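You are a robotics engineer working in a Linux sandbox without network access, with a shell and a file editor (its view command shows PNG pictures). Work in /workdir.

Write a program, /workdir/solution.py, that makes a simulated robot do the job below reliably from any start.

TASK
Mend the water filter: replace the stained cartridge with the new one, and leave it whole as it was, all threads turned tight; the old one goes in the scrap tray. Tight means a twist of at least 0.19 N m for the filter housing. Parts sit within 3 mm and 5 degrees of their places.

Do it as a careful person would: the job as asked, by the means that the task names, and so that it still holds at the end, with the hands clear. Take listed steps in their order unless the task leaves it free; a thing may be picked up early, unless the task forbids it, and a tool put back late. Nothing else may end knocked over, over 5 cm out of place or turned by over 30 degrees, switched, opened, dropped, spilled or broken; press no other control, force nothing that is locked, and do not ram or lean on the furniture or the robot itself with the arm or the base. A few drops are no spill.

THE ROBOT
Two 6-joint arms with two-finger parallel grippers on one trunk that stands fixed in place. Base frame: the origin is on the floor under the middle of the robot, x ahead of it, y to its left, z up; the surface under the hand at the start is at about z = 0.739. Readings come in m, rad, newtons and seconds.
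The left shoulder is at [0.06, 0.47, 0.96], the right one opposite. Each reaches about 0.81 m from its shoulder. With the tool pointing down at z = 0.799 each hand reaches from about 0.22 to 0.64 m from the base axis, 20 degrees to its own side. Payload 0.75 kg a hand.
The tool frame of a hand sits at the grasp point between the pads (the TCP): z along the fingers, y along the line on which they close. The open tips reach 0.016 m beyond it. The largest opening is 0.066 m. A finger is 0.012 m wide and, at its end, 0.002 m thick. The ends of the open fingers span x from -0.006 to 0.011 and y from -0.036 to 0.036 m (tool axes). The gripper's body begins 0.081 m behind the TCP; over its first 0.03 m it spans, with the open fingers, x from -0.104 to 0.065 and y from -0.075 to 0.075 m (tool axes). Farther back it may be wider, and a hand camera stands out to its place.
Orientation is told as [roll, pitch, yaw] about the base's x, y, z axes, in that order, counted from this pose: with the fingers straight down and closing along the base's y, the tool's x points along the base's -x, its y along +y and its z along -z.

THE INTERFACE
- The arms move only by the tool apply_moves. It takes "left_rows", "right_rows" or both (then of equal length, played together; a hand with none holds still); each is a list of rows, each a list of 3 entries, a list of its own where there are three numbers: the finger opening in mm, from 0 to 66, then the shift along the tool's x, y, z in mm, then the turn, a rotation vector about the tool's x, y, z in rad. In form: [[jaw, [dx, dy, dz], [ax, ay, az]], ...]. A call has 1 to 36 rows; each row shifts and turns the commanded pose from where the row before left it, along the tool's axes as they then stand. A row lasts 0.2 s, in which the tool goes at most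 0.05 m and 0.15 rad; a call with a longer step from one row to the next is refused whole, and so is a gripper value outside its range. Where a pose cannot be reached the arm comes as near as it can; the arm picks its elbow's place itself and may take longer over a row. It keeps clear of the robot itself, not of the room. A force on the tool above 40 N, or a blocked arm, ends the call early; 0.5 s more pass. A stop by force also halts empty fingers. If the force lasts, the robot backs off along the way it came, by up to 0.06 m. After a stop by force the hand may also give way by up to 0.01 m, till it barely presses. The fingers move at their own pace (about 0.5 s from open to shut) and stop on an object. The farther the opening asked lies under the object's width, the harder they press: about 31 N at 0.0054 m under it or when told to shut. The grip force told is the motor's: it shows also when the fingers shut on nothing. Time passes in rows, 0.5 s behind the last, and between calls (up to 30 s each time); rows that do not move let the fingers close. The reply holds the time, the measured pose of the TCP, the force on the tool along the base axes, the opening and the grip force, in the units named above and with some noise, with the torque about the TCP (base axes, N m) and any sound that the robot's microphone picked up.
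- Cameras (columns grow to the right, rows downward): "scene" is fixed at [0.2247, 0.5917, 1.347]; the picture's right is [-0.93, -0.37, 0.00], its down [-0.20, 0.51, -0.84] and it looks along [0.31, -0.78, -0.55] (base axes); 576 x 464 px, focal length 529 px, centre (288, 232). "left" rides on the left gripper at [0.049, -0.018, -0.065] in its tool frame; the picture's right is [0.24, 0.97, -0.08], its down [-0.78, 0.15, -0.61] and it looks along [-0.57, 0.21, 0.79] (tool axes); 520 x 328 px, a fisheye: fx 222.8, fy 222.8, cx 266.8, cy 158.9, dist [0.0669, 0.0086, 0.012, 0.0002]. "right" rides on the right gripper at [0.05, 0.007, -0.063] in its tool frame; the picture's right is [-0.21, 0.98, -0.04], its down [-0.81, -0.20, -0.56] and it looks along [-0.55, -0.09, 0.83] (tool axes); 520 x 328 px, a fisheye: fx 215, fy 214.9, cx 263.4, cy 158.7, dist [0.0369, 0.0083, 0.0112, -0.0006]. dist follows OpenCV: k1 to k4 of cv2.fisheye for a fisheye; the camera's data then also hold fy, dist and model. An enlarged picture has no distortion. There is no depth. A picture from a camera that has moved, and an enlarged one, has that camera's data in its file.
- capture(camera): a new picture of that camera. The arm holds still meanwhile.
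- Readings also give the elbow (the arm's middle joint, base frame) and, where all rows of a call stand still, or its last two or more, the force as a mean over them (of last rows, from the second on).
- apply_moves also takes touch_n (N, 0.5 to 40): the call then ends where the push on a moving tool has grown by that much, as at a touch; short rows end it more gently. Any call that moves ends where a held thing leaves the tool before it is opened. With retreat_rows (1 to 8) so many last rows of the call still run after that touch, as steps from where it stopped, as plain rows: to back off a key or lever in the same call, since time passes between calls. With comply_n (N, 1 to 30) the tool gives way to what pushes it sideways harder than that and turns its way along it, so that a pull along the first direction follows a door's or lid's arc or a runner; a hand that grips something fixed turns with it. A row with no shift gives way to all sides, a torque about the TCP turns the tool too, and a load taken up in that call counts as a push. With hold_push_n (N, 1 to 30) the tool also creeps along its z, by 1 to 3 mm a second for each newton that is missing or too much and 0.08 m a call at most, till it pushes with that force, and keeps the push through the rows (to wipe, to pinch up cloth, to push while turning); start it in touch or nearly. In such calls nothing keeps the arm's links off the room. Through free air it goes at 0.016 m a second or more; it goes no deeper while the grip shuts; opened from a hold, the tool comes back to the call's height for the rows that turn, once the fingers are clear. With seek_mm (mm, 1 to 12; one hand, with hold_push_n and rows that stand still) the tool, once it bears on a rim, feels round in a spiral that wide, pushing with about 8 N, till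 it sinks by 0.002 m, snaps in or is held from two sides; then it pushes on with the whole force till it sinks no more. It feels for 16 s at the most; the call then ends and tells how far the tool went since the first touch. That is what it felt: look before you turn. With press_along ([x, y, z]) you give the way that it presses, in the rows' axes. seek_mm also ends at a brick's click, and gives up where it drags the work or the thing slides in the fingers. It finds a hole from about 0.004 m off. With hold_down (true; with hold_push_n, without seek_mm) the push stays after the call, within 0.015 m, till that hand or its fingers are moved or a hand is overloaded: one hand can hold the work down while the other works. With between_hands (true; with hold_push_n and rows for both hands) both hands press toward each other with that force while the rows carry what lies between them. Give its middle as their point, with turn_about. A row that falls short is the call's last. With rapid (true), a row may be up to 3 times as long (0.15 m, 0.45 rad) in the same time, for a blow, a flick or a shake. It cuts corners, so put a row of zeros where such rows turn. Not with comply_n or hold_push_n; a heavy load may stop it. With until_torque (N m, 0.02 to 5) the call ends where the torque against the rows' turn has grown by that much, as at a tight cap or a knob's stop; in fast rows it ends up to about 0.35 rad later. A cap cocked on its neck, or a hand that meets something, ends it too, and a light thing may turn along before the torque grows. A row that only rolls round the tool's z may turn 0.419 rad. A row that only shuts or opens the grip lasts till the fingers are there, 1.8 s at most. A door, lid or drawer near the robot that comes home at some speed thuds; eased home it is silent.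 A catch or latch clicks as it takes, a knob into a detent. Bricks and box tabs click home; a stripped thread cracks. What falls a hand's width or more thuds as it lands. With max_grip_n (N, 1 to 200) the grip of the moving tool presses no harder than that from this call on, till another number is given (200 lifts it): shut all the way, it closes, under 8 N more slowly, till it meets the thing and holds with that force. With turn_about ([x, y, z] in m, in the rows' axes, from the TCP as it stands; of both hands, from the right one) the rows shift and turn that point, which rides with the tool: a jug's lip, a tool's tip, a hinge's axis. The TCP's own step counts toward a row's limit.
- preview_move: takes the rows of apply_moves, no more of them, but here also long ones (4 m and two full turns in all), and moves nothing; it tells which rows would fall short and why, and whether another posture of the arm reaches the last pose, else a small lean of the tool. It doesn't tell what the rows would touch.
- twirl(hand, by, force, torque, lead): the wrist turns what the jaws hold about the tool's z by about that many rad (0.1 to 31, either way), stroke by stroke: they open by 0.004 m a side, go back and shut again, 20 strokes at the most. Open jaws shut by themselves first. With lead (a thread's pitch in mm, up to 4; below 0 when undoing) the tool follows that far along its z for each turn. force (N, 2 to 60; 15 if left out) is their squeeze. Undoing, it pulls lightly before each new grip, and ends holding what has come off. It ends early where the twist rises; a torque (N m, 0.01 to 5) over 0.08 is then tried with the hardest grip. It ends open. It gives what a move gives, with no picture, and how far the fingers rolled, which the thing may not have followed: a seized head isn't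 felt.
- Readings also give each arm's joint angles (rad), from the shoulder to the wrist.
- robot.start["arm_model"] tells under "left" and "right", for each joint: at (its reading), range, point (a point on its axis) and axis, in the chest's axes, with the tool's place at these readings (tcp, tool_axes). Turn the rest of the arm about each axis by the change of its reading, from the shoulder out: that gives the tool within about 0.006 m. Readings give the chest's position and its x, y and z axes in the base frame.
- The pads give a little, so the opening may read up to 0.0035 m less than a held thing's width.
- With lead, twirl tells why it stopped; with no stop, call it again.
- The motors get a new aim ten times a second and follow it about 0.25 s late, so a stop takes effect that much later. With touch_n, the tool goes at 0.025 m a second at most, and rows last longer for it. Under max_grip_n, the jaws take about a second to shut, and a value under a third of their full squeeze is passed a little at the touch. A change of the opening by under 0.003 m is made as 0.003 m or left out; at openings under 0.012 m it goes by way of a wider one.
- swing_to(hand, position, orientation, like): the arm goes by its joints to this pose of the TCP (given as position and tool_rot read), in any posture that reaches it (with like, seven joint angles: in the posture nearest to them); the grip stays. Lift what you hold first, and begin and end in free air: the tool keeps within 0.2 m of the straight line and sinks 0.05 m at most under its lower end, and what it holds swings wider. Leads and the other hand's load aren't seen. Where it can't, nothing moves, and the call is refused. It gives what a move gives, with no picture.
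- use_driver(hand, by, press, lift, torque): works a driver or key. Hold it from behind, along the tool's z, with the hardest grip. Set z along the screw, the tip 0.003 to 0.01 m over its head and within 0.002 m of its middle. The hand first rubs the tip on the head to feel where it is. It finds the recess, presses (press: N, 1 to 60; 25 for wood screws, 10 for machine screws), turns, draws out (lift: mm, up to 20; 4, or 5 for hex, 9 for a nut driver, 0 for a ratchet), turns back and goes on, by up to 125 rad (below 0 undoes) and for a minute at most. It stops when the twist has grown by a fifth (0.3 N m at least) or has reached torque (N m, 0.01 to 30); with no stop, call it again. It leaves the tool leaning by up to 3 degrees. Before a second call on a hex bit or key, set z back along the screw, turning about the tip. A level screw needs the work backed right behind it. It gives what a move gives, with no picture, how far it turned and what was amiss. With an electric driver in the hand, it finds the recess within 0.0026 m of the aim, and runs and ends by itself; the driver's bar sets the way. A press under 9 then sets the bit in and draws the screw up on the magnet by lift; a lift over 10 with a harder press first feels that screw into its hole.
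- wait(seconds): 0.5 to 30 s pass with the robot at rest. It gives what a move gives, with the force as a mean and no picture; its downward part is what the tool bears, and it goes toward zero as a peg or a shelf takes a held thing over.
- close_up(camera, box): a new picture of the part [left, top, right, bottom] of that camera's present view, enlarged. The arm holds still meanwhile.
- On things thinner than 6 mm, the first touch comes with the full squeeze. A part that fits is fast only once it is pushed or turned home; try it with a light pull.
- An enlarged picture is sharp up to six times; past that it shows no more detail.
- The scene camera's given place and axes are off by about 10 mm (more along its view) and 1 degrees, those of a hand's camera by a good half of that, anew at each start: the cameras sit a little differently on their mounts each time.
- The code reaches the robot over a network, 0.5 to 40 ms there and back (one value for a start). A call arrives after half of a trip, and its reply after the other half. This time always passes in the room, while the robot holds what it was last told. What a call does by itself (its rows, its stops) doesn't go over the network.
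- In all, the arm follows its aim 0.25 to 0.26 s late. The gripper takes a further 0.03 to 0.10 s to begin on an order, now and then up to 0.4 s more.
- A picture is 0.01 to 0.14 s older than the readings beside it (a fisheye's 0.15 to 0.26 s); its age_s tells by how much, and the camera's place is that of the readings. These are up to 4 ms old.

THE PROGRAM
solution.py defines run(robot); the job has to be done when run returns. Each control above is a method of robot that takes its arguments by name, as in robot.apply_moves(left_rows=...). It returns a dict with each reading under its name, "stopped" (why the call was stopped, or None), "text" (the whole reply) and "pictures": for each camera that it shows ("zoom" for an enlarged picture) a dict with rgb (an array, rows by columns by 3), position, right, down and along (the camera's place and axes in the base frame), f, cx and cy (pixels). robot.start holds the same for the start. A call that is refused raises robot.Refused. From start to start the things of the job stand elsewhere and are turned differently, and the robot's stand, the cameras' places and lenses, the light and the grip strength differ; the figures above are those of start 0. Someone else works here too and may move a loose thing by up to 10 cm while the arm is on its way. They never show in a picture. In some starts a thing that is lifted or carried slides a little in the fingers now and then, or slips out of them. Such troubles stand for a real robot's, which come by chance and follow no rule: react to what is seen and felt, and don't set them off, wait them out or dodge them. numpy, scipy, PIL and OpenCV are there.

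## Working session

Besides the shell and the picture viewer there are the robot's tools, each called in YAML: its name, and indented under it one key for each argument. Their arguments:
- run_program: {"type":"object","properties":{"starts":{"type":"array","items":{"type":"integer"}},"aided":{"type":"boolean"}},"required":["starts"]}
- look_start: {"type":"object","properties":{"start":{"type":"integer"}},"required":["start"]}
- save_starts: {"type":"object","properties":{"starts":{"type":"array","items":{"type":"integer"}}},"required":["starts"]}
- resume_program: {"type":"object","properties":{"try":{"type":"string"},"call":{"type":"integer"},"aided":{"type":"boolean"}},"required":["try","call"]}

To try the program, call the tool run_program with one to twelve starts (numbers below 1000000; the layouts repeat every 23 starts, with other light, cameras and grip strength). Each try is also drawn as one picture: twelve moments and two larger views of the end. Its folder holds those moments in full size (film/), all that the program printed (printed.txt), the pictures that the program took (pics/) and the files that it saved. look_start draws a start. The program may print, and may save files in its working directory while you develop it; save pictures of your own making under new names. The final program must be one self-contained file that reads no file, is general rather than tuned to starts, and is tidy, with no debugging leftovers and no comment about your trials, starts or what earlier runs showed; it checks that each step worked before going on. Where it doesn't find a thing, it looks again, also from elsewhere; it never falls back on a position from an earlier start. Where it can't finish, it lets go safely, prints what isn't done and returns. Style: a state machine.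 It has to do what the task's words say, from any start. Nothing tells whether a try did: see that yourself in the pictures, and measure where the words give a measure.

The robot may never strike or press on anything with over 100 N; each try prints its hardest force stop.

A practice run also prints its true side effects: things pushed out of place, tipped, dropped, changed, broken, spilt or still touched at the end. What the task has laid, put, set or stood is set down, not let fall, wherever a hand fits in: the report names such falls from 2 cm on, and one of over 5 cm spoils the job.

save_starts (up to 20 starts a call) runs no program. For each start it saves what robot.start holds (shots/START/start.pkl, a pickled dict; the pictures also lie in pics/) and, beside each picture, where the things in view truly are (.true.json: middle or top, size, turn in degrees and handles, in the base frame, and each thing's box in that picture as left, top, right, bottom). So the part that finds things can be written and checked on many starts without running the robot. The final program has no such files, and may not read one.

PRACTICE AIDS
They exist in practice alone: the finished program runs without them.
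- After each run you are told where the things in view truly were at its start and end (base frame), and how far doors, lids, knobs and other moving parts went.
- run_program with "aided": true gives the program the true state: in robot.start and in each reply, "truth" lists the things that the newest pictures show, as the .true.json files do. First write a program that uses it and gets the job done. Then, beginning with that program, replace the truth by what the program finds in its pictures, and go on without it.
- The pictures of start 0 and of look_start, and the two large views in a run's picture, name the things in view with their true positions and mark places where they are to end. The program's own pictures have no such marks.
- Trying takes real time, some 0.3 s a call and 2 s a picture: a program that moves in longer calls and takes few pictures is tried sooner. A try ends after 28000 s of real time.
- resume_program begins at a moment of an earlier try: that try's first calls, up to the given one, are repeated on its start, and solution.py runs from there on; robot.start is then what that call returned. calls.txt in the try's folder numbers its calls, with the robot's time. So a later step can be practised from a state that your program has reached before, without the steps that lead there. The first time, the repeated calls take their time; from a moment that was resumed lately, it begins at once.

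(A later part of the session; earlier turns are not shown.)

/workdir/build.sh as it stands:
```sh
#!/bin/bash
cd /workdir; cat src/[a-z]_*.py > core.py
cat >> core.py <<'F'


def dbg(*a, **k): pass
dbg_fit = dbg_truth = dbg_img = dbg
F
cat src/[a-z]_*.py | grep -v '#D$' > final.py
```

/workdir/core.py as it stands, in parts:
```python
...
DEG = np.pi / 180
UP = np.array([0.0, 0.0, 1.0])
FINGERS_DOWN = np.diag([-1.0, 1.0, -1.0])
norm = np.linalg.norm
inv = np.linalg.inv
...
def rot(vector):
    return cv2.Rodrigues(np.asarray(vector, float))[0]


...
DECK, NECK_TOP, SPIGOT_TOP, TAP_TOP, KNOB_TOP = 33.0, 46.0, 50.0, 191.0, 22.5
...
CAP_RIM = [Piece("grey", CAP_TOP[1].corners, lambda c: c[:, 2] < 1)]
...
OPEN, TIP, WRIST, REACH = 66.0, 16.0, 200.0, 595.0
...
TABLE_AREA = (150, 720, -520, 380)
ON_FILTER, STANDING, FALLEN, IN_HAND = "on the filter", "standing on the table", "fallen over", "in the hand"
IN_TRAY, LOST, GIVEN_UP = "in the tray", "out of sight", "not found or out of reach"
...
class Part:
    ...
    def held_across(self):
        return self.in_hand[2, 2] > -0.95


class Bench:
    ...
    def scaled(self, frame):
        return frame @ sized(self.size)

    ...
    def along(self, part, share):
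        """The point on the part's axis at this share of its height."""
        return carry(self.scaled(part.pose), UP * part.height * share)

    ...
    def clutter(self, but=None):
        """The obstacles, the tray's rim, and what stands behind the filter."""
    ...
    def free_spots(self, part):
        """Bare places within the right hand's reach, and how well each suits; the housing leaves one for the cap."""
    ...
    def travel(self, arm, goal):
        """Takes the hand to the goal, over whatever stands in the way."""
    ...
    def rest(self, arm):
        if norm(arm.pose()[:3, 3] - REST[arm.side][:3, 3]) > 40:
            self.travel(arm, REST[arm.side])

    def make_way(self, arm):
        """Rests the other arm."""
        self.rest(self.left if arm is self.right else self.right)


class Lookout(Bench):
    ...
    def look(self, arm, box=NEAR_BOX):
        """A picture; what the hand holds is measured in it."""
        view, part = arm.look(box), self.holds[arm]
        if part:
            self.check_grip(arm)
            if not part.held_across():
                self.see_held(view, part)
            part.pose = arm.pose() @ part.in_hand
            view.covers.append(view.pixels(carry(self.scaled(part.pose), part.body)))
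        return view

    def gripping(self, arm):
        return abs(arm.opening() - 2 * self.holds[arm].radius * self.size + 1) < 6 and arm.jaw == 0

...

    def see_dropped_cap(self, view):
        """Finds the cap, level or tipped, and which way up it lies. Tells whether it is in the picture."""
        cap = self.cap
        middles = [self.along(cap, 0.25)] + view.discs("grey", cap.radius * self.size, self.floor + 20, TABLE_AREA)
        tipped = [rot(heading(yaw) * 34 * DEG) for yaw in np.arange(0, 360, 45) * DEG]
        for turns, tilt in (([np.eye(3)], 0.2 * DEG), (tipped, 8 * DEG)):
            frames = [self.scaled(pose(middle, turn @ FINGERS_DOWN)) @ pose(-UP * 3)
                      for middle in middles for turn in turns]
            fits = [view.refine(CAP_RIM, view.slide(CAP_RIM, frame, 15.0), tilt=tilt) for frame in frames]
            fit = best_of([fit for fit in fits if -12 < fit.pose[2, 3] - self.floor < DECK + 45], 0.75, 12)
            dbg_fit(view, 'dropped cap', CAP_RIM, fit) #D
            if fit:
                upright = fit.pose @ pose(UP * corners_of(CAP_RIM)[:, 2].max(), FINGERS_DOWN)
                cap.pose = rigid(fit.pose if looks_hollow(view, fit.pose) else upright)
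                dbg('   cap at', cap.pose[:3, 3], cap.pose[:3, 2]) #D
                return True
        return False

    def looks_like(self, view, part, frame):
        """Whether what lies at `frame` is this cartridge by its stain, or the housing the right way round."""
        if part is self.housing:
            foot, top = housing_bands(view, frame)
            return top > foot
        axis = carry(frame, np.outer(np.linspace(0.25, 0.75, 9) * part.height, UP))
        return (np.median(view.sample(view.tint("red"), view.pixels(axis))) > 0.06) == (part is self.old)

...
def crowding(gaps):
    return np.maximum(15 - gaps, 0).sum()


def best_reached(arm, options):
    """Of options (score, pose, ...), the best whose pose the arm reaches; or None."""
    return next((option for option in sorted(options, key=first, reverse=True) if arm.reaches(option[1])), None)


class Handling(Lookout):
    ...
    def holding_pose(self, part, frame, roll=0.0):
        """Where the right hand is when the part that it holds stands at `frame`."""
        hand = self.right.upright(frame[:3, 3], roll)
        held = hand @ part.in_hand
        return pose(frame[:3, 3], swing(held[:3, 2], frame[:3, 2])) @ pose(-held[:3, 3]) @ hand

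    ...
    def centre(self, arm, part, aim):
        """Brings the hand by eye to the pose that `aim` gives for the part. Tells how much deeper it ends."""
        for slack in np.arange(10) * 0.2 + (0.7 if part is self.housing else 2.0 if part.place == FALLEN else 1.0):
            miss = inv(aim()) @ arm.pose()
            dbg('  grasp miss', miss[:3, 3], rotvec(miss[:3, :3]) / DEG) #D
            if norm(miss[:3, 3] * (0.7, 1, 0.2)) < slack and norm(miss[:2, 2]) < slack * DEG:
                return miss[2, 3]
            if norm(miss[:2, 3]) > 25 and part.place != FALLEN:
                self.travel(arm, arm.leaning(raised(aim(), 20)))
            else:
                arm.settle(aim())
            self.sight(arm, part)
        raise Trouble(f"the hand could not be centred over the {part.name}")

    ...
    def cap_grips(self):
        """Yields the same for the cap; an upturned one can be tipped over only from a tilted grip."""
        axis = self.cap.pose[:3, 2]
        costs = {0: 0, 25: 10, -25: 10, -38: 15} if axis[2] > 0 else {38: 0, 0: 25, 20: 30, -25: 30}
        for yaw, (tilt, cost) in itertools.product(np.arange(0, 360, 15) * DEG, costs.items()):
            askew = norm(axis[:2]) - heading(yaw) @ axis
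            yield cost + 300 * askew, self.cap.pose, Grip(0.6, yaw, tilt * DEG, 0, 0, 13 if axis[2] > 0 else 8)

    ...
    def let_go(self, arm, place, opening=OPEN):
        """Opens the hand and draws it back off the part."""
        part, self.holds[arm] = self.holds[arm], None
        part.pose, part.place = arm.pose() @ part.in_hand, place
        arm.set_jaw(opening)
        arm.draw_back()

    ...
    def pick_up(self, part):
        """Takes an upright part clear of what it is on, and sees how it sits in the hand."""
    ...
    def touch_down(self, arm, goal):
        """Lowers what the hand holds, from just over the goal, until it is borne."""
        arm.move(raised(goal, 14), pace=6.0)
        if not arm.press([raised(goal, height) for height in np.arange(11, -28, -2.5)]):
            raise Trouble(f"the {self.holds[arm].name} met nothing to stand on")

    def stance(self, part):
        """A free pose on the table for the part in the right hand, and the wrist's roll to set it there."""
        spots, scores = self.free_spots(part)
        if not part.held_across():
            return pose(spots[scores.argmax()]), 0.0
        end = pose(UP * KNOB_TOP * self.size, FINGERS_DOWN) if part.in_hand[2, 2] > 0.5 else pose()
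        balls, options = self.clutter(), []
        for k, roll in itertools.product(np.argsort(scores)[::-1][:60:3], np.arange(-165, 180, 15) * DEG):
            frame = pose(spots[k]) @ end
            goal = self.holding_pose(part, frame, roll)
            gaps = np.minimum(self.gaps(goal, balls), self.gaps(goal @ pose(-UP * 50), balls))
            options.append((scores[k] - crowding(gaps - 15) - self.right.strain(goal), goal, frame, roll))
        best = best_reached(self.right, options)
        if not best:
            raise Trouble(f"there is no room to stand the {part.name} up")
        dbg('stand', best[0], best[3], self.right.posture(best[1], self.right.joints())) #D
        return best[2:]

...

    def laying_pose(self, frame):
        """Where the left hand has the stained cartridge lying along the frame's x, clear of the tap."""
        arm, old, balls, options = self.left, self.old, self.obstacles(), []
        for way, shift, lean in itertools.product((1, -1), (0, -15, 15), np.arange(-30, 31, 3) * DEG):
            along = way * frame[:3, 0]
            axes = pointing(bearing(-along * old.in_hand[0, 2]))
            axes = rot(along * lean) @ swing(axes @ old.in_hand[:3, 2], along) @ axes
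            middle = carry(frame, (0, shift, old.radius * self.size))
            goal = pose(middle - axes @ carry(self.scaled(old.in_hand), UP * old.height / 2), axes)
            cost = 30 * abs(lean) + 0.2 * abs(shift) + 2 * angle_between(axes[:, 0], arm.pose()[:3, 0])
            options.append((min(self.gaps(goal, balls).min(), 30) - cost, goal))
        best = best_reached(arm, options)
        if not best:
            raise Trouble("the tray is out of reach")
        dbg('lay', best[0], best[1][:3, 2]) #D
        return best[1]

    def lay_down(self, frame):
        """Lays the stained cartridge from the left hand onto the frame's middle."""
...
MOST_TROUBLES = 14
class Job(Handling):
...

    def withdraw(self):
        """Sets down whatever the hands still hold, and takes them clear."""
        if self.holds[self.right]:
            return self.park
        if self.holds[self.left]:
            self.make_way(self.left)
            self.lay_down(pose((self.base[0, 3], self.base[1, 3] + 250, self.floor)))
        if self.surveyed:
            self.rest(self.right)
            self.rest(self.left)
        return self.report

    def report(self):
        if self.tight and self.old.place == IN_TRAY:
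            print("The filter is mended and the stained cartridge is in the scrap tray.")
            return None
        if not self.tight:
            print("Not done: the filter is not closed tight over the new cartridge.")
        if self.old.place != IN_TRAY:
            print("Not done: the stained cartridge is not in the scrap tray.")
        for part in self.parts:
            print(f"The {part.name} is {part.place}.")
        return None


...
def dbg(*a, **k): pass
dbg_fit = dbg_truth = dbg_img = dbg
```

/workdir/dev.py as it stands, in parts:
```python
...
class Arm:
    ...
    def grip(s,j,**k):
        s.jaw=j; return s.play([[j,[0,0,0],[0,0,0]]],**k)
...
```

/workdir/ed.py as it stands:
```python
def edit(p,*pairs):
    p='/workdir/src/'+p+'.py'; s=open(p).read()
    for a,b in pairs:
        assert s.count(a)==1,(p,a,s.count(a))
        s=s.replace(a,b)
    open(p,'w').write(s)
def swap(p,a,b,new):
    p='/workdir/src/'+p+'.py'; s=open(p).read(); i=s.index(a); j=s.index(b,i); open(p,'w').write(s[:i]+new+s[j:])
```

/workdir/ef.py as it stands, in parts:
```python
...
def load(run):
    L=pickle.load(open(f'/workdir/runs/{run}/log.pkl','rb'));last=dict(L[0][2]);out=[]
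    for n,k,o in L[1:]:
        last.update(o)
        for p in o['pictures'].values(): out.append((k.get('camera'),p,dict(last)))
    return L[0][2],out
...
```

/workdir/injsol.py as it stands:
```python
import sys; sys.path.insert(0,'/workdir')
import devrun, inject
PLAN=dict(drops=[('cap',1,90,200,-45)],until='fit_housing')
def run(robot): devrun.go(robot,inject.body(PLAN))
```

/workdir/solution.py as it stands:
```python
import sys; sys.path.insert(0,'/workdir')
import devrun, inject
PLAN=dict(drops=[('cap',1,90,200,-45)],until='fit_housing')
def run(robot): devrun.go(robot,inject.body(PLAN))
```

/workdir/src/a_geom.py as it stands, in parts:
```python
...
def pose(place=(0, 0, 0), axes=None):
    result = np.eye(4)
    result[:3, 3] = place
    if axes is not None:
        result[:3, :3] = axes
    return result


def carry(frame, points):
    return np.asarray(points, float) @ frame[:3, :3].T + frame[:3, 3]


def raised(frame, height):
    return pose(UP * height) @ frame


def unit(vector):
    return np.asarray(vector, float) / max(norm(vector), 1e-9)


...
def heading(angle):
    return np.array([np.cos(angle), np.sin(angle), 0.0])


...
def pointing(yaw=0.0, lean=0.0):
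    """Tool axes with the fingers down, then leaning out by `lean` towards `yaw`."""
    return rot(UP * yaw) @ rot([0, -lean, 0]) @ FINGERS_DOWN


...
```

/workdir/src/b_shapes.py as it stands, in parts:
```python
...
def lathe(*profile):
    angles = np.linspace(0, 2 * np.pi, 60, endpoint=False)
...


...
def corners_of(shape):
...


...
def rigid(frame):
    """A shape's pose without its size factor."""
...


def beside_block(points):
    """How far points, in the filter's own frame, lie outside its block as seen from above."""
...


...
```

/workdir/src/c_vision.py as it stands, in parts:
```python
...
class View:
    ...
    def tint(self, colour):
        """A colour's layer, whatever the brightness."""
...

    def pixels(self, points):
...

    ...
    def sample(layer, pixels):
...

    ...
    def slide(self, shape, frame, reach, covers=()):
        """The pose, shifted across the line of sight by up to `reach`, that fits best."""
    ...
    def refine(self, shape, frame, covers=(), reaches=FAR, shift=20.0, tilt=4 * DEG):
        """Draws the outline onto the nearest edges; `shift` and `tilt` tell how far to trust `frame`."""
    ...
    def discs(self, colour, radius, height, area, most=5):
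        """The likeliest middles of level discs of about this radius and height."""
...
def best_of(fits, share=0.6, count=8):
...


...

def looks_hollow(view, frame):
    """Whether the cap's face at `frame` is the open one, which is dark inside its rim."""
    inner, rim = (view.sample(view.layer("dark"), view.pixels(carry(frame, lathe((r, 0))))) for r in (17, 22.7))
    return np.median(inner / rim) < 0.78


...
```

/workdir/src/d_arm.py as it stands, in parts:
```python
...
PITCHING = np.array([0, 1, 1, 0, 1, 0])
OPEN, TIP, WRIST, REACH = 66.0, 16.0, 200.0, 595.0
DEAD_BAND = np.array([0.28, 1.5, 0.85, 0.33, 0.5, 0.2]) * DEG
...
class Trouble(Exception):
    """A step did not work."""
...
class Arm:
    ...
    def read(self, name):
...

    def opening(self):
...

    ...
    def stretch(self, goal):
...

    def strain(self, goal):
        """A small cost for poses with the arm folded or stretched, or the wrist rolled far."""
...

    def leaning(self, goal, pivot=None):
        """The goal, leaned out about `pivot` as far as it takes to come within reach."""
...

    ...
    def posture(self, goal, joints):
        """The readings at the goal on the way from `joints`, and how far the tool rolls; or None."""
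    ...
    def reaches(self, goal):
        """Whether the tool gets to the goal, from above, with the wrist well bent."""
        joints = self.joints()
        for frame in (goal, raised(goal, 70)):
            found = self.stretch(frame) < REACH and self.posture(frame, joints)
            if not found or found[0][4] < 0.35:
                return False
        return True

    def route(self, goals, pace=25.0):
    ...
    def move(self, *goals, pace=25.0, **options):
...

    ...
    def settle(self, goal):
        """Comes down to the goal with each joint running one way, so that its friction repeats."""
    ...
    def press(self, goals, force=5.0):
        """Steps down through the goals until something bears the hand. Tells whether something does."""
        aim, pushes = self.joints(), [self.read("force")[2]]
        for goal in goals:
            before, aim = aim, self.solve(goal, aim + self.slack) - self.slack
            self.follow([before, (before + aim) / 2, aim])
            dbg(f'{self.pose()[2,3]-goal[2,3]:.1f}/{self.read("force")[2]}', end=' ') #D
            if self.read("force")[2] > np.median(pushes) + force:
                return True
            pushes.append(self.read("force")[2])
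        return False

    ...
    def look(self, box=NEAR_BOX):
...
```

View /tmp/a.png

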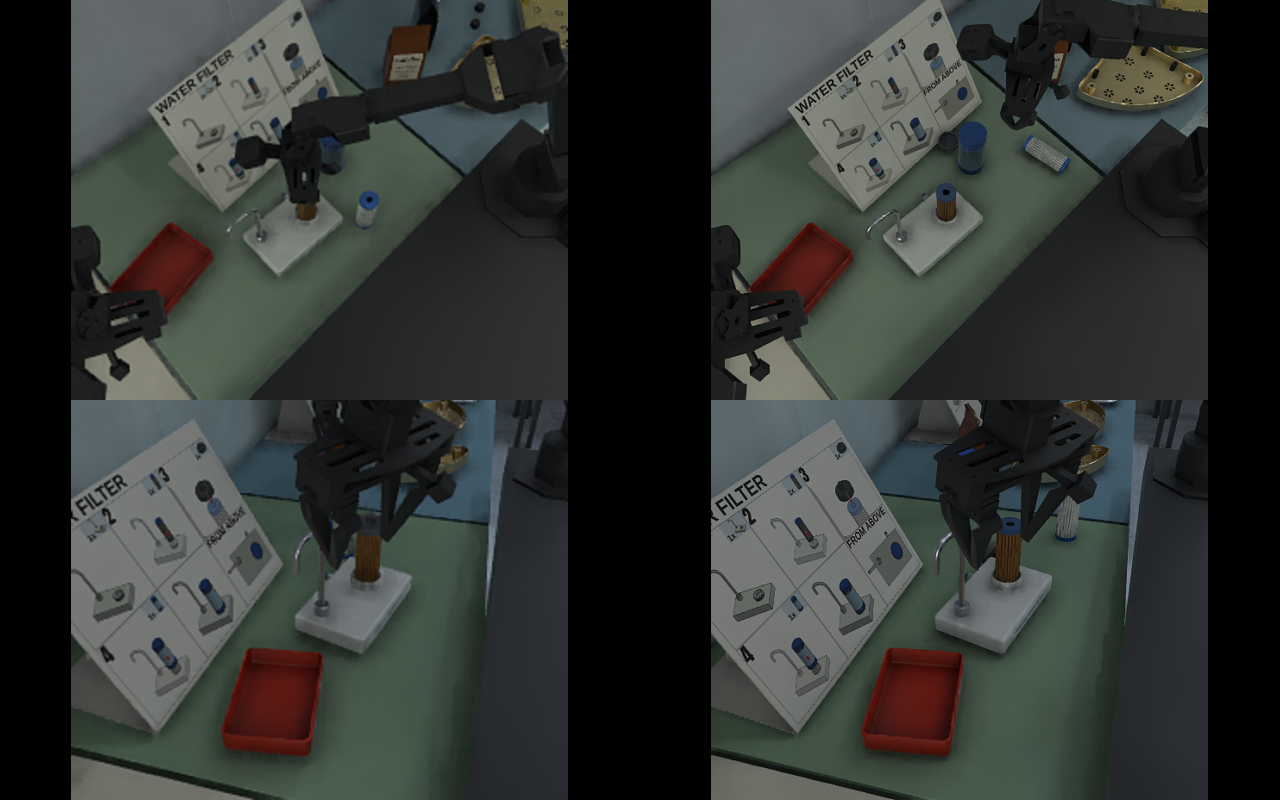

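```bash
cd /workdir && rm -rf src_v25 && cp -r src src_v25 && cat > t2.py <<'E'
from ed import *
edit('c_vision',('''def looks_hollow(view, frame):''','''def looks_grey(view, frame):
    """Whether the disc at `frame` has the cap's dull colour."""
    face = view.pixels(carry(frame, lathe((11, 0), (16, 0), (21, 0))))
    return np.percentile(abs(view.sample(view.tint("blue"), face) - 0.01), 80) < 0.07


def looks_hollow(view, frame):'''))
swap('f_cell','    def see_dropped_cap','    def looks_like','''    def is_borne(self, view, frame):
        """Whether a cap's face at `frame` is at a height where the table or the filter's deck bears it."""
        middle = frame[:3, 3]
        near_deck = beside_block(carry(inv(self.scaled(self.base)), middle)) < self.cap.radius
        slack = 6 + 0.06 * norm(middle - view.camera[:3, 3])
        return -slack < middle[2] - self.floor < (KNOB_TOP + DECK * near_deck) * self.size + slack

    def see_dropped_cap(self, view):
        """Finds the cap where it lies tipped or upturned. Tells whether it does."""
        cap = self.cap
        middles = [self.along(cap, 0.25)] + view.discs("grey", cap.radius * self.size, self.floor + 20, TABLE_AREA)
        tipped = [rot(heading(yaw) * 34 * DEG) for yaw in np.arange(0, 360, 45) * DEG]
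        for turns, tilt in (([np.eye(3)], 0.2 * DEG), (tipped, 8 * DEG)):
            frames = [self.scaled(pose(middle, turn @ FINGERS_DOWN)) @ pose(-UP * 3)
                      for middle in middles for turn in turns]
            fits = [view.refine(CAP_RIM, view.slide(CAP_RIM, frame, 15.0), tilt=tilt) for frame in frames]
            fit = best_of([fit for fit in fits if self.is_borne(view, fit.pose) and looks_grey(view, fit.pose)],
                          0.75, 12)
            dbg_fit(view, 'dropped cap', CAP_RIM, fit) #D
            if fit:
                upright = fit.pose @ pose(UP * corners_of(CAP_RIM)[:, 2].max(), FINGERS_DOWN)
                cap.pose = rigid(fit.pose if looks_hollow(view, fit.pose) else upright)
                dbg('   cap at', cap.pose[:3, 3], cap.pose[:3, 2]) #D
                return cap.pose[2, 2] < 0.96
        return False

''')
edit('d_arm',('''        """Whether the tool gets to the goal, from above, with the wrist well bent."""
        joints = self.joints()
        for frame in (goal, raised(goal, 70)):
            found = self.stretch(frame) < REACH and self.posture(frame, joints)
            if not found or found[0][4] < 0.35:
                return False
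        return True
''','''        """Whether the tool gets to the goal from above, its wrist well bent and clear of the trunk."""
        joints = self.joints()
        for frame in (goal, raised(goal, 70)):
            found = self.stretch(frame) < REACH and self.posture(frame, joints)
            if not found or found[0][4] < 0.35 or abs(found[0] - self.limits).min() < 0.1:
                return False
        return carry(goal, -UP * WRIST)[0] > TRUNK_CLEARANCE
'''),('OPEN, TIP, WRIST, REACH = 66.0, 16.0, 200.0, 595.0','OPEN, TIP, WRIST, REACH, TRUNK_CLEARANCE = 66.0, 16.0, 200.0, 595.0, 205.0'))
edit('g_hands',('''            if norm(miss[:2, 3]) > 25 and part.place != FALLEN:
                self.travel(arm, arm.leaning(raised(aim(), 20)))
            else:
                arm.settle(aim())
''','''            if norm(aim()[:2, 3] - arm.pose()[:2, 3]) < 25:
                arm.settle(aim())
            elif part.place == FALLEN:
                raise Trouble(f"the {part.name} lies elsewhere than it seemed")
            else:
                self.travel(arm, arm.leaning(raised(aim(), 20)))
'''))
swap('g_hands','    def stance','    def laying_pose','''    def roomy_pose(self, part, hand_at):
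        """Of the poses `hand_at(spot, turn)` over the free spots, the one with most room for a leaning hand."""
        (spots, scores), balls, options = self.free_spots(part), self.clutter(), []
        for k, turn in itertools.product(np.argsort(scores)[::-1][:60:3], np.arange(-165, 180, 15) * DEG):
            goal = hand_at(spots[k], turn)
            gaps = np.minimum(self.gaps(goal, balls), self.gaps(goal @ pose(-UP * 50), balls))
            options.append((scores[k] - crowding(gaps - 15) - self.right.strain(goal), goal))
        best = best_reached(self.right, options)
        if not best:
            raise Trouble(f"there is no room to stand the {part.name} up")
        dbg('stand', best[0], best[1][:3, 3], self.right.posture(best[1], self.right.joints())) #D
        return best[1]

    def set_down(self, part):
        """Stands a part that is held from above on a free spot."""
        arm, (spots, scores) = self.right, self.free_spots(part)
        frame = pose(spots[scores.argmax()])
        dbg('spot', part.name, frame[:3, 3]) #D
        self.travel(arm, raised(self.holding_pose(part, frame), 35))
        self.look(arm)
        self.touch_down(arm, self.holding_pose(part, frame))
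        self.let_go(arm, STANDING)

    def stand_up(self, part):
        """Stands a fallen part on a free spot; an upturned cap only gets room for a better grip."""
        arm, upturned = self.right, part.in_hand[2, 2] > 0.5
        end = pose(UP * KNOB_TOP * self.size, FINGERS_DOWN) if upturned else pose()
        goal = self.roomy_pose(part, lambda spot, roll: self.holding_pose(part, pose(spot) @ end, roll))
        self.travel(arm, raised(goal, 35))
        self.touch_down(arm, goal)
        self.let_go(arm, FALLEN if upturned else STANDING)

    def tip_cap_over(self):
        """Sets the upturned cap on its edge and draws it over, swivelling in a light grip."""
        arm, cap = self.right, self.cap
        lean = -38 * DEG * np.sign(cap.in_hand[0, 2])

        def on_edge(spot, yaw):
            hand = pose(axes=pointing(yaw, lean))
            rim = carry(self.scaled(hand @ cap.in_hand), cap.body)
            return pose(spot - rim[rim[:, 2].argmin()] + 25 * unit(hand[:3, 2] * (1, 1, 0))) @ hand

        goal = self.roomy_pose(cap, on_edge)
        self.travel(arm, raised(goal, 35))
        self.touch_down(arm, goal)
        hand, back = arm.pose(), -unit(goal[:3, 2] * (1, 1, 0))
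        arm.move(*[pose(self.size * (back * way - UP * sink)) @ hand for way, sink in ((16, 1), (24, 4), (30, 9))],
                 pace=2.0, max_grip_n=4)
        dbg('tipped', arm.pose()[:3, 3] - hand[:3, 3], arm.read('force'), arm.opening()); dbg_fit(arm.look(), 'tipped', None, None) #D
        self.let_go(arm, LOST)
        cap.pose = pose(np.r_[cap.pose[:2, 3], self.floor])

''')
edit('h_job',('''        if not part.held_across():
            self.pick_up(part)
        if part is self.cap and 0 < part.in_hand[2, 2] < 0.85 and self.housing.place == STANDING:
            self.tip_cap_over()
        else:
            self.set_down(part)
''','''        if not part.held_across():
            self.pick_up(part)
            self.set_down(part)
        elif part is self.cap and 0 < part.in_hand[2, 2] < 0.89:
            self.tip_cap_over()
        else:
            self.stand_up(part)
'''))
E
python t2.py && ./build.sh; grep -n "" runs/025_start117/dbg.txt | sed -n '/INJECTED/,$p' | grep -i "grips\|!!\|Trouble\|tip\|stand" | cut -c1-260; python - <<'E'
import pickle,numpy as np
s=pickle.load(open('/workdir/runs/025_start117/log.pkl','rb'))[0][2]
print(s['arm_model']['right']['range'])
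E
```

```text
141:Trouble INJECTED drop of cap after 188 mm
156:grips [('right', (np.float64(-64.8), True, Grip(share=0.6, yaw=np.float64(3.141592653589793), tilt=0.0, lean=0, aside=0, depth=13)))]
163:  !! call 193 270.2 ['right hand out of reach, approached as far as the arm can: row 8 (row 8: joint 2 at its end (1 is at the shoulder); short by 0.004 m and 0.017 rad)']
176:  !! call 205 287.5 ['right hand out of reach, approached as far as the arm can: row 8 (row 8: joint 2 at its end (1 is at the shoulder); short by 0.004 m and 0.017 rad)']
191:Trouble the hand could not be centred over the centring cap
196:grips [('right', (np.float64(-54.8), True, Grip(share=0.6, yaw=np.float64(6.021385919380437), tilt=-0.4363323129985824, lean=0, aside=0, depth=8)))]
206:stand 31.818718850997566 -2.356194490192345 (array([ 0.18,  0.65,  1.73,  0.3 ,  1.16, -2.66]), np.float64(-2.9209436537867477))
211:grips [('right', (np.float64(-3.9), True, Grip(share=0.6, yaw=np.float64(5.759586531581287), tilt=0.6632251157578453, lean=0, aside=0, depth=8)))]
225:tip -2.4486235727876053 (array([ 1.32,  0.84,  1.77, -1.25,  1.95,  2.63]), np.float64(0.4194999792863583))
226:-1.0/0.2 -0.3/1.9 0.6/1.3   !! call 267 397.8 ['the right wrist leant on something, up to 8 N']
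227:1.7/1.4 4.2/3.0 6.7/1.9 9.2/2.0 11.7/2.1 14.1/1.3 16.6/1.5 19.1/1.7 21.6/2.2 24.1/1.6 26.6/2.4 29.1/2.2 31.6/1.9 Trouble the centring cap met nothing to stand on
233:tip -2.4486235727876053 (array([ 1.32,  0.84,  1.77, -1.25,  1.95,  2.63]), np.float64(-0.004889977102318532))
234:-1.1/1.7 -0.0/0.7 0.2/1.0   !! call 287 417.1 ['the right wrist leant on something, up to 9 N']
235:2.3/1.2   !! call 288 418.0 ['the right wrist leant on something, up to 9 N']
236:4.8/1.2   !! call 289 418.9 ['the right wrist leant on something, up to 8 N']
237:7.3/2.5   !! call 290 419.9 ['the right wrist leant on something, up to 8 N']
238:9.8/1.8   !! call 291 420.8 ['the right wrist leant on something, up to 8 N']
239:12.3/2.1   !! call 292 421.7 ['the right wrist leant on something, up to 8 N']
240:14.8/2.5   !! call 293 422.6 ['the right wrist leant on something, up to 8 N']
241:17.3/1.8   !! call 294 423.5 ['the right wrist leant on something, up to 8 N']
242:19.8/1.6   !! call 295 424.4 ['the right wrist leant on something, up to 8 N']
243:22.3/2.2   !! call 296 425.4 ['the right wrist leant on something, up to 7 N']
244:24.8/2.5   !! call 297 426.3 ['the right wrist leant on something, up to 7 N']
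245:27.3/1.7   !! call 298 427.2 ['the right wrist leant on something, up to 7 N']
246:29.8/1.7   !! call 299 428.1 ['the right wrist leant on something, up to 7 N']
247:32.3/2.8 Trouble the centring cap met nothing to stand on
251:  !! call 300 429.6 ['the right wrist leant on something, up to 7 N']
252:  !! call 301 430.5 ['the right wrist leant on something, up to 7 N']
255:tip -2.4486235727876053 (array([ 1.32,  0.84,  1.77, -1.25,  1.95,  2.63]), np.float64(-0.001721942802770382))
256:  !! call 302 431.5 ['the right wrist leant on something, up to 7 N']
257:0.7/1.5 0.6/1.1 0.5/0.9   !! call 307 436.4 ['the right wrist leant on something, up to 7 N']
258:1.0/1.7   !! call 308 437.4 ['the right wrist leant on something, up to 7 N']
259:3.5/2.4   !! call 309 438.3 ['the right wrist leant on something, up to 7 N']
260:6.0/2.1   !! call 310 439.2 ['the right wrist leant on something, up to 7 N']
261:8.5/1.9   !! call 311 440.1 ['the right wrist leant on something, up to 7 N']
262:11.0/2.2   !! call 312 441.0 ['the right wrist leant on something, up to 7 N']
263:13.5/2.8   !! call 313 441.9 ['the right wrist leant on something, up to 6 N']
264:16.0/2.0   !! call 314 442.9 ['the right wrist leant on something, up to 6 N']
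265:18.5/2.3   !! call 315 443.8 ['the right wrist leant on something, up to 6 N']
266:21.0/2.2   !! call 316 444.7 ['the right wrist leant on something, up to 6 N']
267:23.5/2.2   !! call 317 445.6 ['the right wrist leant on something, up to 6 N']
268:26.0/2.0   !! call 318 446.5 ['the right wrist leant on something, up to 6 N']
269:28.5/2.1   !! call 319 447.4 ['the right wrist leant on something, up to 6 N']
270:31.0/2.5 Trouble the centring cap met nothing to stand on
274:  !! call 320 448.9 ['the right wrist leant on something, up to 6 N']
275:  !! call 321 449.9 ['the right wrist leant on something, up to 6 N']
278:tip -2.4486235727876053 (array([ 1.32,  0.84,  1.77, -1.25,  1.95,  2.63]), np.float64(-0.004173365803783025))
279:  !! call 322 450.8 ['the right wrist leant on something, up to 6 N']
280:-0.5/1.6 -1.1/1.8   !! call 326 454.9 ['the right wrist leant on something, up to 6 N']
281:-0.5/1.7 2.0/1.6 4.5/2.0 7.0/1.2 9.5/2.0 12.0/2.2 14.5/0.9 17.0/1.8 19.5/1.8 22.0/2.5 24.5/2.0 27.0/1.8 29.5/1.9 32.0/2.4 Trouble the centring cap met nothing to stand on
287:tip -2.4486235727876053 (array([ 1.32,  0.84,  1.77, -1.25,  1.95,  2.63]), np.float64(-0.0014058729423633842))
288:-0.7/0.8 -0.6/1.7 -0.1/2.3 1.3/1.8 3.8/1.3 6.3/2.2 8.8/2.0 11.3/2.1 13.8/1.8   !! call 353 480.7 ['the right wrist leant on something, up to 4 N']
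289:16.3/2.7   !! call 354 481.6 ['the right wrist leant on something, up to 4 N']
290:18.8/2.5   !! call 355 482.5 ['the right wrist leant on something, up to 4 N']
291:21.3/1.3   !! call 356 483.4 ['the right wrist leant on something, up to 4 N']
292:23.8/1.5   !! call 357 484.4 ['the right wrist leant on something, up to 4 N']
293:26.3/2.6   !! call 358 485.3 ['the right wrist leant on something, up to 4 N']
294:28.7/1.2   !! call 359 486.2 ['the right wrist leant on something, up to 4 N']
295:31.2/2.2 Trouble the centring cap met nothing to stand on
299:  !! call 360 487.7 ['the right wrist leant on something, up to 4 N']
300:  !! call 361 488.6 ['the right wrist leant on something, up to 4 N']
303:tip -2.4486235727876053 (array([ 1.32,  0.84,  1.77, -1.25,  1.95,  2.63]), np.float64(0.0014062982060791818))
304:  !! call 362 489.6 ['the right wrist leant on something, up to 5 N']
305:-0.8/1.1 0.1/1.4 0.1/1.8   !! call 367 494.5 ['the right wrist leant on something, up to 7 N']
306:2.0/2.3   !! call 368 495.4 ['the right wrist leant on something, up to 7 N']
307:4.5/2.6   !! call 369 496.4 ['the right wrist leant on something, up to 7 N']
308:7.0/1.6   !! call 370 497.3 ['the right wrist leant on something, up to 7 N']
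309:9.5/1.9   !! call 371 498.2 ['the right wrist leant on something, up to 7 N']
310:12.0/1.6   !! call 372 499.1 ['the right wrist leant on something, up to 7 N']
311:14.5/2.2   !! call 373 500.0 ['the right wrist leant on something, up to 7 N']
312:17.0/1.7   !! call 374 501.0 ['the right wrist leant on something, up to 7 N']
313:19.5/2.4   !! call 375 501.9 ['the right wrist leant on something, up to 6 N']
314:22.0/1.6   !! call 376 502.8 ['the right wrist leant on something, up to 6 N']
315:24.5/2.2   !! call 377 503.7 ['the right wrist leant on something, up to 6 N']
316:27.0/1.2   !! call 378 504.6 ['the right wrist leant on something, up to 6 N']
317:29.5/1.6   !! call 379 505.5 ['the right wrist leant on something, up to 6 N']
318:32.0/2.3 Trouble the centring cap met nothing to stand on
322:  !! call 380 507.0 ['the right wrist leant on something, up to 6 N']
323:  !! call 381 507.9 ['the right wrist leant on something, up to 6 N']
326:tip -2.4486235727876053 (array([ 1.32,  0.84,  1.77, -1.25,  1.95,  2.63]), np.float64(0.0005354784925337697))
327:  !! call 382 508.9 ['the right wrist leant on something, up to 6 N']
328:-0.0/2.2 -1.0/1.5   !! call 386 513.0 ['the right wrist leant on something, up to 7 N']
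329:-0.4/0.8   !! call 387 513.9 ['the right wrist leant on something, up to 7 N']
330:2.1/1.6   !! call 388 514.8 ['the right wrist leant on something, up to 7 N']
331:4.6/2.0   !! call 389 515.7 ['the right wrist leant on something, up to 7 N']
332:7.1/1.6   !! call 390 516.6 ['the right wrist leant on something, up to 7 N']
333:9.6/1.2   !! call 391 517.6 ['the right wrist leant on something, up to 7 N']
334:12.1/2.3   !! call 392 518.5 ['the right wrist leant on something, up to 7 N']
335:14.6/1.3   !! call 393 519.4 ['the right wrist leant on something, up to 7 N']
336:17.1/1.6   !! call 394 520.3 ['the right wrist leant on something, up to 6 N']
337:19.6/1.6   !! call 395 521.2 ['the right wrist leant on something, up to 6 N']
338:22.1/1.6   !! call 396 522.2 ['the right wrist leant on something, up to 6 N']
339:24.6/1.4   !! call 397 523.1 ['the right wrist leant on something, up to 6 N']
340:27.1/1.4   !! call 398 524.0 ['the right wrist leant on something, up to 6 N']
341:29.6/2.0   !! call 399 524.9 ['the right wrist leant on something, up to 6 N']
342:32.1/1.4 Trouble the centring cap met nothing to stand on
346:  !! call 400 526.4 ['the right wrist leant on something, up to 6 N']
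347:  !! call 401 527.3 ['the right wrist leant on something, up to 6 N']
350:tip -2.4486235727876053 (array([ 1.32,  0.84,  1.77, -1.25,  1.95,  2.63]), np.float64(-0.004001143647651251))
351:  !! call 402 528.3 ['the right wrist leant on something, up to 6 N']
352:-0.5/1.9 -0.6/1.7 0.3/1.8 1.0/2.2 3.5/2.1 6.0/1.5 8.5/2.0 11.0/1.7 13.5/1.3 16.0/1.1 18.5/1.6 21.0/2.1 23.5/1.3 26.0/1.9 28.5/1.9 31.0/1.6 Trouble the centring cap met nothing to stand on
359:tip -2.4486235727876053 (array([ 1.32,  0.84,  1.77, -1.25,  1.95,  2.63]), np.float64(-0.002550559405074093))
360:0.4/1.4 0.2/1.7 0.4/1.3   !! call 427 552.6 ['the right wrist leant on something, up to 7 N']
361:1.2/1.3   !! call 428 553.5 ['the right wrist leant on something, up to 7 N']
362:3.7/2.2   !! call 429 554.4 ['the right wrist leant on something, up to 7 N']
363:6.2/2.2   !! call 430 555.3 ['the right wrist leant on something, up to 7 N']
364:8.7/2.3   !! call 431 556.2 ['the right wrist leant on something, up to 7 N']
365:11.2/2.1   !! call 432 557.2 ['the right wrist leant on something, up to 7 N']
366:13.7/1.3   !! call 433 558.1 ['the right wrist leant on something, up to 7 N']
367:16.2/2.3   !! call 434 559.0 ['the right wrist leant on something, up to 7 N']
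368:18.7/1.4   !! call 435 559.9 ['the right wrist leant on something, up to 7 N']
369:21.2/2.6   !! call 436 560.8 ['the right wrist leant on something, up to 7 N']
370:23.7/1.4   !! call 437 561.7 ['the right wrist leant on something, up to 7 N']
371:26.2/2.0   !! call 438 562.7 ['the right wrist leant on something, up to 7 N']
372:28.7/2.0   !! call 439 563.6 ['the right wrist leant on something, up to 6 N']
373:31.2/1.9 Trouble the centring cap met nothing to stand on
377:  !! call 440 565.1 ['the right wrist leant on something, up to 6 N']
378:  !! call 441 566.0 ['the right wrist leant on something, up to 6 N']
381:tip -2.4486235727876053 (array([ 1.32,  0.84,  1.77, -1.25,  1.95,  2.63]), np.float64(-0.0009831377708295896))
382:  !! call 442 567.1 ['the right wrist leant on something, up to 6 N']
383:-0.1/2.2 -0.0/2.1 -0.1/1.8   !! call 447 572.1 ['the right wrist leant on something, up to 7 N']
384:1.1/2.4 3.6/1.5 6.1/2.1 8.6/1.8 11.1/2.3 13.6/1.7 16.1/2.5 18.6/2.2 21.1/2.8 23.6/2.4 26.1/2.2 28.6/2.6 31.1/2.5 Trouble the centring cap met nothing to stand on
390:tip -2.4486235727876053 (array([ 1.32,  0.84,  1.77, -1.25,  1.95,  2.63]), np.float64(0.0013215197121114741))
391:-0.1/1.7 -0.7/2.3 -0.8/2.5 1.7/1.4 4.2/1.3 6.7/2.5 9.2/2.6 11.7/1.9 14.2/2.2 16.7/1.5 19.2/1.8 21.7/1.9 24.2/1.5 26.7/1.6 29.2/1.3 31.7/2.1 Trouble the centring cap met nothing to stand on
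397:tip -2.4486235727876053 (array([ 1.32,  0.84,  1.77, -1.25,  1.95,  2.63]), np.float64(-0.0029948385588776105))
398:0.7/1.6 -0.2/1.1 0.1/1.7 1.5/1.2 4.0/2.0 6.5/1.2 9.0/1.5 11.5/1.7 14.0/1.0 16.5/1.9 19.0/1.9 21.5/1.4 24.0/1.4 26.5/1.7 29.0/1.2 31.5/0.8 Trouble the centring cap met nothing to stand on
406:tip -2.4486235727876053 (array([ 1.32,  0.84,  1.77, -1.25,  1.95,  2.63]), np.float64(-0.0033420665451515674))
407:-0.5/0.6 -1.4/1.5 -0.6/2.0 1.5/2.1 4.0/1.5 6.5/1.8 9.0/2.6 11.5/0.7 14.0/1.6 16.4/2.0 18.9/1.3 21.4/2.2 23.9/1.3 26.4/2.0 28.9/1.5 31.4/2.0 Trouble the centring cap met nothing to stand on
415:tip -2.4486235727876053 (array([ 1.32,  0.84,  1.77, -1.25,  1.95,  2.63]), np.float64(0.0005902410272309311))
416:-1.1/1.0 0.3/1.4 1.1/1.3   !! call 527 649.6 ['the right wrist leant on something, up to 10 N']
417:1.9/1.8   !! call 528 650.5 ['the right wrist leant on something, up to 10 N']
418:4.4/2.0   !! call 529 651.5 ['the right wrist leant on something, up to 10 N']
419:6.9/1.3   !! call 530 652.4 ['the right wrist leant on something, up to 10 N']
420:9.4/2.2   !! call 531 653.3 ['the right wrist leant on something, up to 9 N']
421:11.9/1.7   !! call 532 654.2 ['the right wrist leant on something, up to 9 N']
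422:14.4/1.8   !! call 533 655.1 ['the right wrist leant on something, up to 9 N']
423:16.9/2.1   !! call 534 656.0 ['the right wrist leant on something, up to 9 N']
424:19.4/1.8   !! call 535 656.9 ['the right wrist leant on something, up to 9 N']
425:21.9/1.7   !! call 536 657.9 ['the right wrist leant on something, up to 8 N']
426:24.4/2.0   !! call 537 658.8 ['the right wrist leant on something, up to 8 N']
427:26.9/1.8   !! call 538 659.7 ['the right wrist leant on something, up to 8 N']
428:29.4/1.0   !! call 539 660.6 ['the right wrist leant on something, up to 8 N']
429:31.9/2.3 Trouble the centring cap met nothing to stand on
433:  !! call 540 662.1 ['the right wrist leant on something, up to 8 N']
434:  !! call 541 663.0 ['the right wrist leant on something, up to 7 N']
439:tip -2.4486235727876053 (array([ 1.32,  0.84,  1.77, -1.25,  1.95,  2.63]), np.float64(0.0004732504913427249))
440:  !! call 542 664.0 ['the right wrist leant on something, up to 7 N']
441:-0.0/1.7 -0.0/2.4 0.1/1.0 1.6/0.8 4.1/1.2 6.6/1.9 9.1/1.5 11.6/1.4 14.1/1.7 16.6/2.4 19.1/1.7 21.6/1.6 24.1/1.2 26.6/1.1 29.1/2.2 31.6/1.2 Trouble the centring cap met nothing to stand on
449:tip -2.4486235727876053 (array([ 1.32,  0.84,  1.77, -1.25,  1.95,  2.63]), np.float64(-0.005741081000754544))
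450:-0.9/2.4 -0.9/1.5 -0.7/2.1   !! call 567 688.2 ['the right wrist leant on something, up to 7 N']
451:1.3/2.0   !! call 568 689.2 ['the right wrist leant on something, up to 7 N']
452:3.8/1.9   !! call 569 690.1 ['the right wrist leant on something, up to 7 N']
453:6.3/1.7   !! call 570 691.0 ['the right wrist leant on something, up to 7 N']
454:8.8/1.8   !! call 571 691.9 ['the right wrist leant on something, up to 7 N']
455:11.3/1.8   !! call 572 692.8 ['the right wrist leant on something, up to 6 N']
456:13.8/2.4   !! call 573 693.7 ['the right wrist leant on something, up to 6 N']
457:16.3/0.8   !! call 574 694.7 ['the right wrist leant on something, up to 6 N']
458:18.8/1.5   !! call 575 695.6 ['the right wrist leant on something, up to 6 N']
459:21.3/1.8   !! call 576 696.5 ['the right wrist leant on something, up to 6 N']
460:23.8/2.0   !! call 577 697.4 ['the right wrist leant on something, up to 6 N']
461:26.3/1.5   !! call 578 698.3 ['the right wrist leant on something, up to 6 N']
462:28.8/1.2   !! call 579 699.2 ['the right wrist leant on something, up to 6 N']
463:31.3/1.5 Trouble the centring cap met nothing to stand on
[[-3.05433, 3.05433], [-1.81514, 1.22173], [0.0, 0.0], [0.03491, 3.10669], [-3.05433, 3.05433], [-1.8326, 2.19911], [-3.05433, 3.05433]]
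```

```bash
cd /workdir && cat > t2.py <<'E'
from ed import *
edit('g_hands',('{38: 0, 0: 25, 20: 30, -25: 30}','{38: 0, -38: 0, 0: 25, 20: 30, -20: 30}'))
edit('d_arm',('''            if self.read("force")[2] > np.median(pushes) + force:
''','''            if self.read("force")[2] > np.median(pushes) + force or self.pose()[2, 3] > goal[2, 3] + 10:
'''))
swap('h_job','    def withdraw','    def report','''    def withdraw(self):
        """Sets down whatever the hands still hold, at the last right where it is, and takes them clear."""
        if self.troubles < MOST_TROUBLES + 2:
            if self.holds[self.right]:
                return self.park
            if self.holds[self.left]:
                self.make_way(self.left)
                self.lay_down(pose((self.base[0, 3], self.base[1, 3] + 250, self.floor)))
        for arm, part in self.holds.items():
            if part:
                hand = arm.pose()
                arm.press([raised(hand, -depth) for depth in np.arange(3, hand[2, 3] - self.floor, 3.0)])
                self.let_go(arm, FALLEN)
            if self.surveyed:
                self.rest(arm)
        return self.report

''')
E
python t2.py && ./build.sh; grep -ho "[0-9.-]*/[0-9.-]* " runs/02[13]_*/dbg.txt | cut -d/ -f1 | sort -n | tail -12 | tr '\n' ' '; cp injsol.py solution.py
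```

```text
7.1 7.1 7.3 7.5 8.5 8.7 8.8 9.0 9.5 10.5 12.0 13.4 
```

run_program:
  starts: [115,117,118,119,120]
  aided: true

```text
start 115: the program ran to its end; ended at 479 s after 343 calls; force stops 1, the hardest at 51 N; side effects: none; picture: runs/026_start115/film.png
truly, at the start (base frame, m): new cartridge middle [0.537, -0.31, 0.793], turned -6.0 degrees; filter housing middle [0.458, -0.142, 0.838], turned -104.0 degrees; stained cartridge middle [0.458, -0.142, 0.826], turned -104.0 degrees; scrap top [0.566, 0.132, 0.743], turned -92.0 degrees; water filter middle [0.481, -0.087, 0.835], turned -104.0 degrees; scrap tray middle [0.566, 0.132, 0.757], turned -92.0 degrees
truly, at the end (base frame, m): new cartridge middle [0.458, -0.142, 0.826], turned 15.0 degrees; centring cap middle [0.458, -0.142, 0.882], turned 110.0 degrees; filter housing middle [0.468, -0.41, 0.804], turned 88.0 degrees; stained cartridge middle [0.541, 0.133, 0.763], turned -2.0 degrees; scrap top [0.566, 0.132, 0.743], turned -92.0 degrees; water filter middle [0.481, -0.087, 0.835], turned -104.0 degrees; scrap tray middle [0.566, 0.132, 0.757], turned -92.0 degrees; leaflet middle [0.777, 0.004, 0.865], turned -92.0 degrees; top nut middle [0.442, 0.422, 0.749], turned -125.0 degrees; thrust collar middle [0.505, 0.472, 0.745], turned -133.0 degrees; ring burr middle [0.433, 0.535, 0.75], turned -41.0 degrees
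park: INJECTED drop of cap after 145 mm
park: the right arm was stopped: stopped in row 1 (right hand): the force on the tool passed its limit at 51 N (the readings are from after the stop); the commanded pose is now the measured one
Not done: the filter is not closed tight over the new cartridge.
The stained cartridge is in the tray.
The new cartridge is on the filter.
The centring cap is on the filter.
The housing is standing on the table.

start 117: the program ran to its end; ended at 458 s after 341 calls; force stops 0; side effects: none; picture: runs/026_start117/film.png
truly, at the start (base frame, m): new cartridge middle [0.56, -0.259, 0.79], turned -85.0 degrees; filter housing middle [0.45, -0.116, 0.835], turned -67.0 degrees; stained cartridge middle [0.45, -0.116, 0.823], turned -67.0 degrees; scrap top [0.432, 0.159, 0.741], turned -95.0 degrees; scrap tray middle [0.432, 0.159, 0.755], turned -95.0 degrees; water filter middle [0.434, -0.058, 0.832], turned -67.0 degrees; top nut middle [0.378, 0.392, 0.746], turned -107.0 degrees
truly, at the end (base frame, m): new cartridge middle [0.451, -0.115, 0.823], turned -65.0 degrees; centring cap middle [0.546, -0.169, 0.75], turned -44.0 degrees; filter housing middle [0.314, -0.193, 0.802], turned 160.0 degrees; stained cartridge middle [0.432, 0.16, 0.76], turned -3.0 degrees; scrap top [0.432, 0.159, 0.741], turned -95.0 degrees; top nut middle [0.378, 0.392, 0.746], turned -107.0 degrees; scrap tray middle [0.432, 0.159, 0.755], turned -95.0 degrees; water filter middle [0.434, -0.058, 0.832], turned -67.0 degrees; crank grip middle [0.428, 0.457, 0.756], turned -120.0 degrees; thrust collar middle [0.354, 0.514, 0.742], turned -145.0 degrees; crank middle [0.552, 0.449, 0.752], turned -89.0 degrees
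park: INJECTED drop of cap after 188 mm
fit_cap: the centring cap is not seen where it was
Not done: the filter is not closed tight over the new cartridge.
The stained cartridge is in the tray.
The new cartridge is on the filter.
The centring cap is not found or out of reach.
The housing is standing on the table.

start 118: the program ran to its end; ended at 276 s after 198 calls; force stops 0; side effects: none; picture: runs/026_start118/film.png
truly, at the start (base frame, m): new cartridge middle [0.281, -0.221, 0.786], turned -78.0 degrees; filter housing middle [0.371, -0.132, 0.831], turned -92.0 degrees; stained cartridge middle [0.371, -0.132, 0.819], turned -92.0 degrees; scrap top [0.489, 0.16, 0.737], turned -81.0 degrees; water filter middle [0.381, -0.073, 0.828], turned -92.0 degrees; scrap tray middle [0.489, 0.16, 0.751], turned -81.0 degrees; leaflet middle [0.613, -0.211, 0.858], turned -88.0 degrees; top nut middle [0.456, 0.4, 0.741], turned -82.0 degrees
truly, at the end (base frame, m): new cartridge middle [0.281, -0.221, 0.786], turned -78.0 degrees; centring cap middle [0.488, -0.251, 0.746], turned 156.0 degrees; filter housing middle [0.432, -0.272, 0.798], turned 110.0 degrees; stained cartridge middle [0.371, -0.132, 0.819], turned -92.0 degrees; scrap top [0.489, 0.16, 0.737], turned -81.0 degrees; water filter middle [0.381, -0.073, 0.828], turned -92.0 degrees; leaflet middle [0.613, -0.211, 0.858], turned -88.0 degrees; scrap tray middle [0.489, 0.16, 0.751], turned -81.0 degrees; top nut middle [0.456, 0.4, 0.741], turned -82.0 degrees; thrust collar middle [0.378, 0.448, 0.738], turned -84.0 degrees; crank grip middle [0.5, 0.492, 0.752], turned -98.0 degrees; sample bag middle [0.481, -0.574, 0.821]
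park: INJECTED drop of cap after 185 mm
Not done: the filter is not closed tight over the new cartridge.
Not done: the stained cartridge is not in the scrap tray.
The stained cartridge is on the filter.
The new cartridge is standing on the table.
The centring cap is not found or out of reach.
The housing is standing on the table.

start 119: the program ran to its end; ended at 537 s after 358 calls; force stops 0; side effects: none; picture: runs/026_start119/film.png
truly, at the start (base frame, m): new cartridge middle [0.551, -0.317, 0.797], turned -87.0 degrees; filter housing middle [0.43, -0.136, 0.847], turned -104.0 degrees; stained cartridge middle [0.43, -0.136, 0.833], turned -104.0 degrees; scrap top [0.546, 0.155, 0.742], turned -92.0 degrees; water filter middle [0.455, -0.074, 0.843], turned -104.0 degrees; scrap tray middle [0.546, 0.155, 0.756], turned -92.0 degrees; sample bag middle [0.554, -0.589, 0.817]
truly, at the end (base frame, m): new cartridge middle [0.551, -0.317, 0.797], turned -87.0 degrees; centring cap middle [0.373, -0.286, 0.75], turned 7.0 degrees; filter housing middle [0.45, -0.384, 0.81], turned 91.0 degrees; stained cartridge middle [0.43, -0.136, 0.834], turned -104.0 degrees; scrap top [0.546, 0.155, 0.742], turned -92.0 degrees; water filter middle [0.455, -0.074, 0.843], turned -104.0 degrees; scrap tray middle [0.546, 0.155, 0.756], turned -92.0 degrees; thrust collar middle [0.475, 0.477, 0.743], turned -125.0 degrees; top nut middle [0.539, 0.444, 0.747], turned -51.0 degrees
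park: INJECTED drop of cap after 110 mm
take_fallen: the centring cap is not seen where it was
take_fallen: the centring cap is not seen where it was
take_fallen: the centring cap is not seen where it was
take_fallen: the centring cap is not seen where it was
take_fallen: the centring cap is not seen where it was
take_fallen: the centring cap is not seen where it was
take_fallen: the centring cap is not seen where it was
take_fallen: the centring cap is not seen where it was
take_fallen: the centring cap is not seen where it was
take_fallen: the centring cap is not seen where it was
take_fallen: the centring cap is not seen where it was
take_fallen: the centring cap is not seen where it was
take_fallen: the centring cap is not seen where it was
Not done: the filter is not closed tight over the new cartridge.
Not done: the stained cartridge is not in the scrap tray.
The stained cartridge is on the filter.
The new cartridge is standing on the table.
The centring cap is out of sight.
The housing is standing on the table.

start 120: the program ran to its end; ended at 284 s after 209 calls; force stops 0; side effects: none; picture: runs/026_start120/film.png
truly, at the start (base frame, m): new cartridge middle [0.459, -0.221, 0.79], turned 56.0 degrees; centring cap middle [0.382, -0.094, 0.888], turned -102.0 degrees; filter housing middle [0.382, -0.094, 0.839], turned -102.0 degrees; stained cartridge middle [0.382, -0.094, 0.826], turned -102.0 degrees; scrap top [0.443, 0.188, 0.735], turned -79.0 degrees; scrap tray middle [0.443, 0.188, 0.748], turned -79.0 degrees; water filter middle [0.405, -0.033, 0.835], turned -102.0 degrees; leaflet middle [0.666, 0.066, 0.866], turned -93.0 degrees
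truly, at the end (base frame, m): new cartridge middle [0.459, -0.221, 0.79], turned 56.0 degrees; centring cap middle [0.437, -0.177, 0.76], turned 123.0 degrees; filter housing middle [0.526, -0.323, 0.802], turned 90.0 degrees; stained cartridge middle [0.382, -0.095, 0.826], turned -102.0 degrees; scrap top [0.443, 0.188, 0.735], turned -79.0 degrees; scrap tray middle [0.443, 0.188, 0.748], turned -79.0 degrees; water filter middle [0.405, -0.033, 0.835], turned -102.0 degrees; top nut middle [0.324, 0.479, 0.741], turned -67.0 degrees; thrust collar middle [0.321, 0.538, 0.737], turned -76.0 degrees; sample bag middle [0.568, -0.5, 0.818]
park: INJECTED drop of cap after 195 mm
Not done: the filter is not closed tight over the new cartridge.
Not done: the stained cartridge is not in the scrap tray.
The stained cartridge is on the filter.
The new cartridge is standing on the table.
The centring cap is not found or out of reach.
The housing is standing on the table.
```

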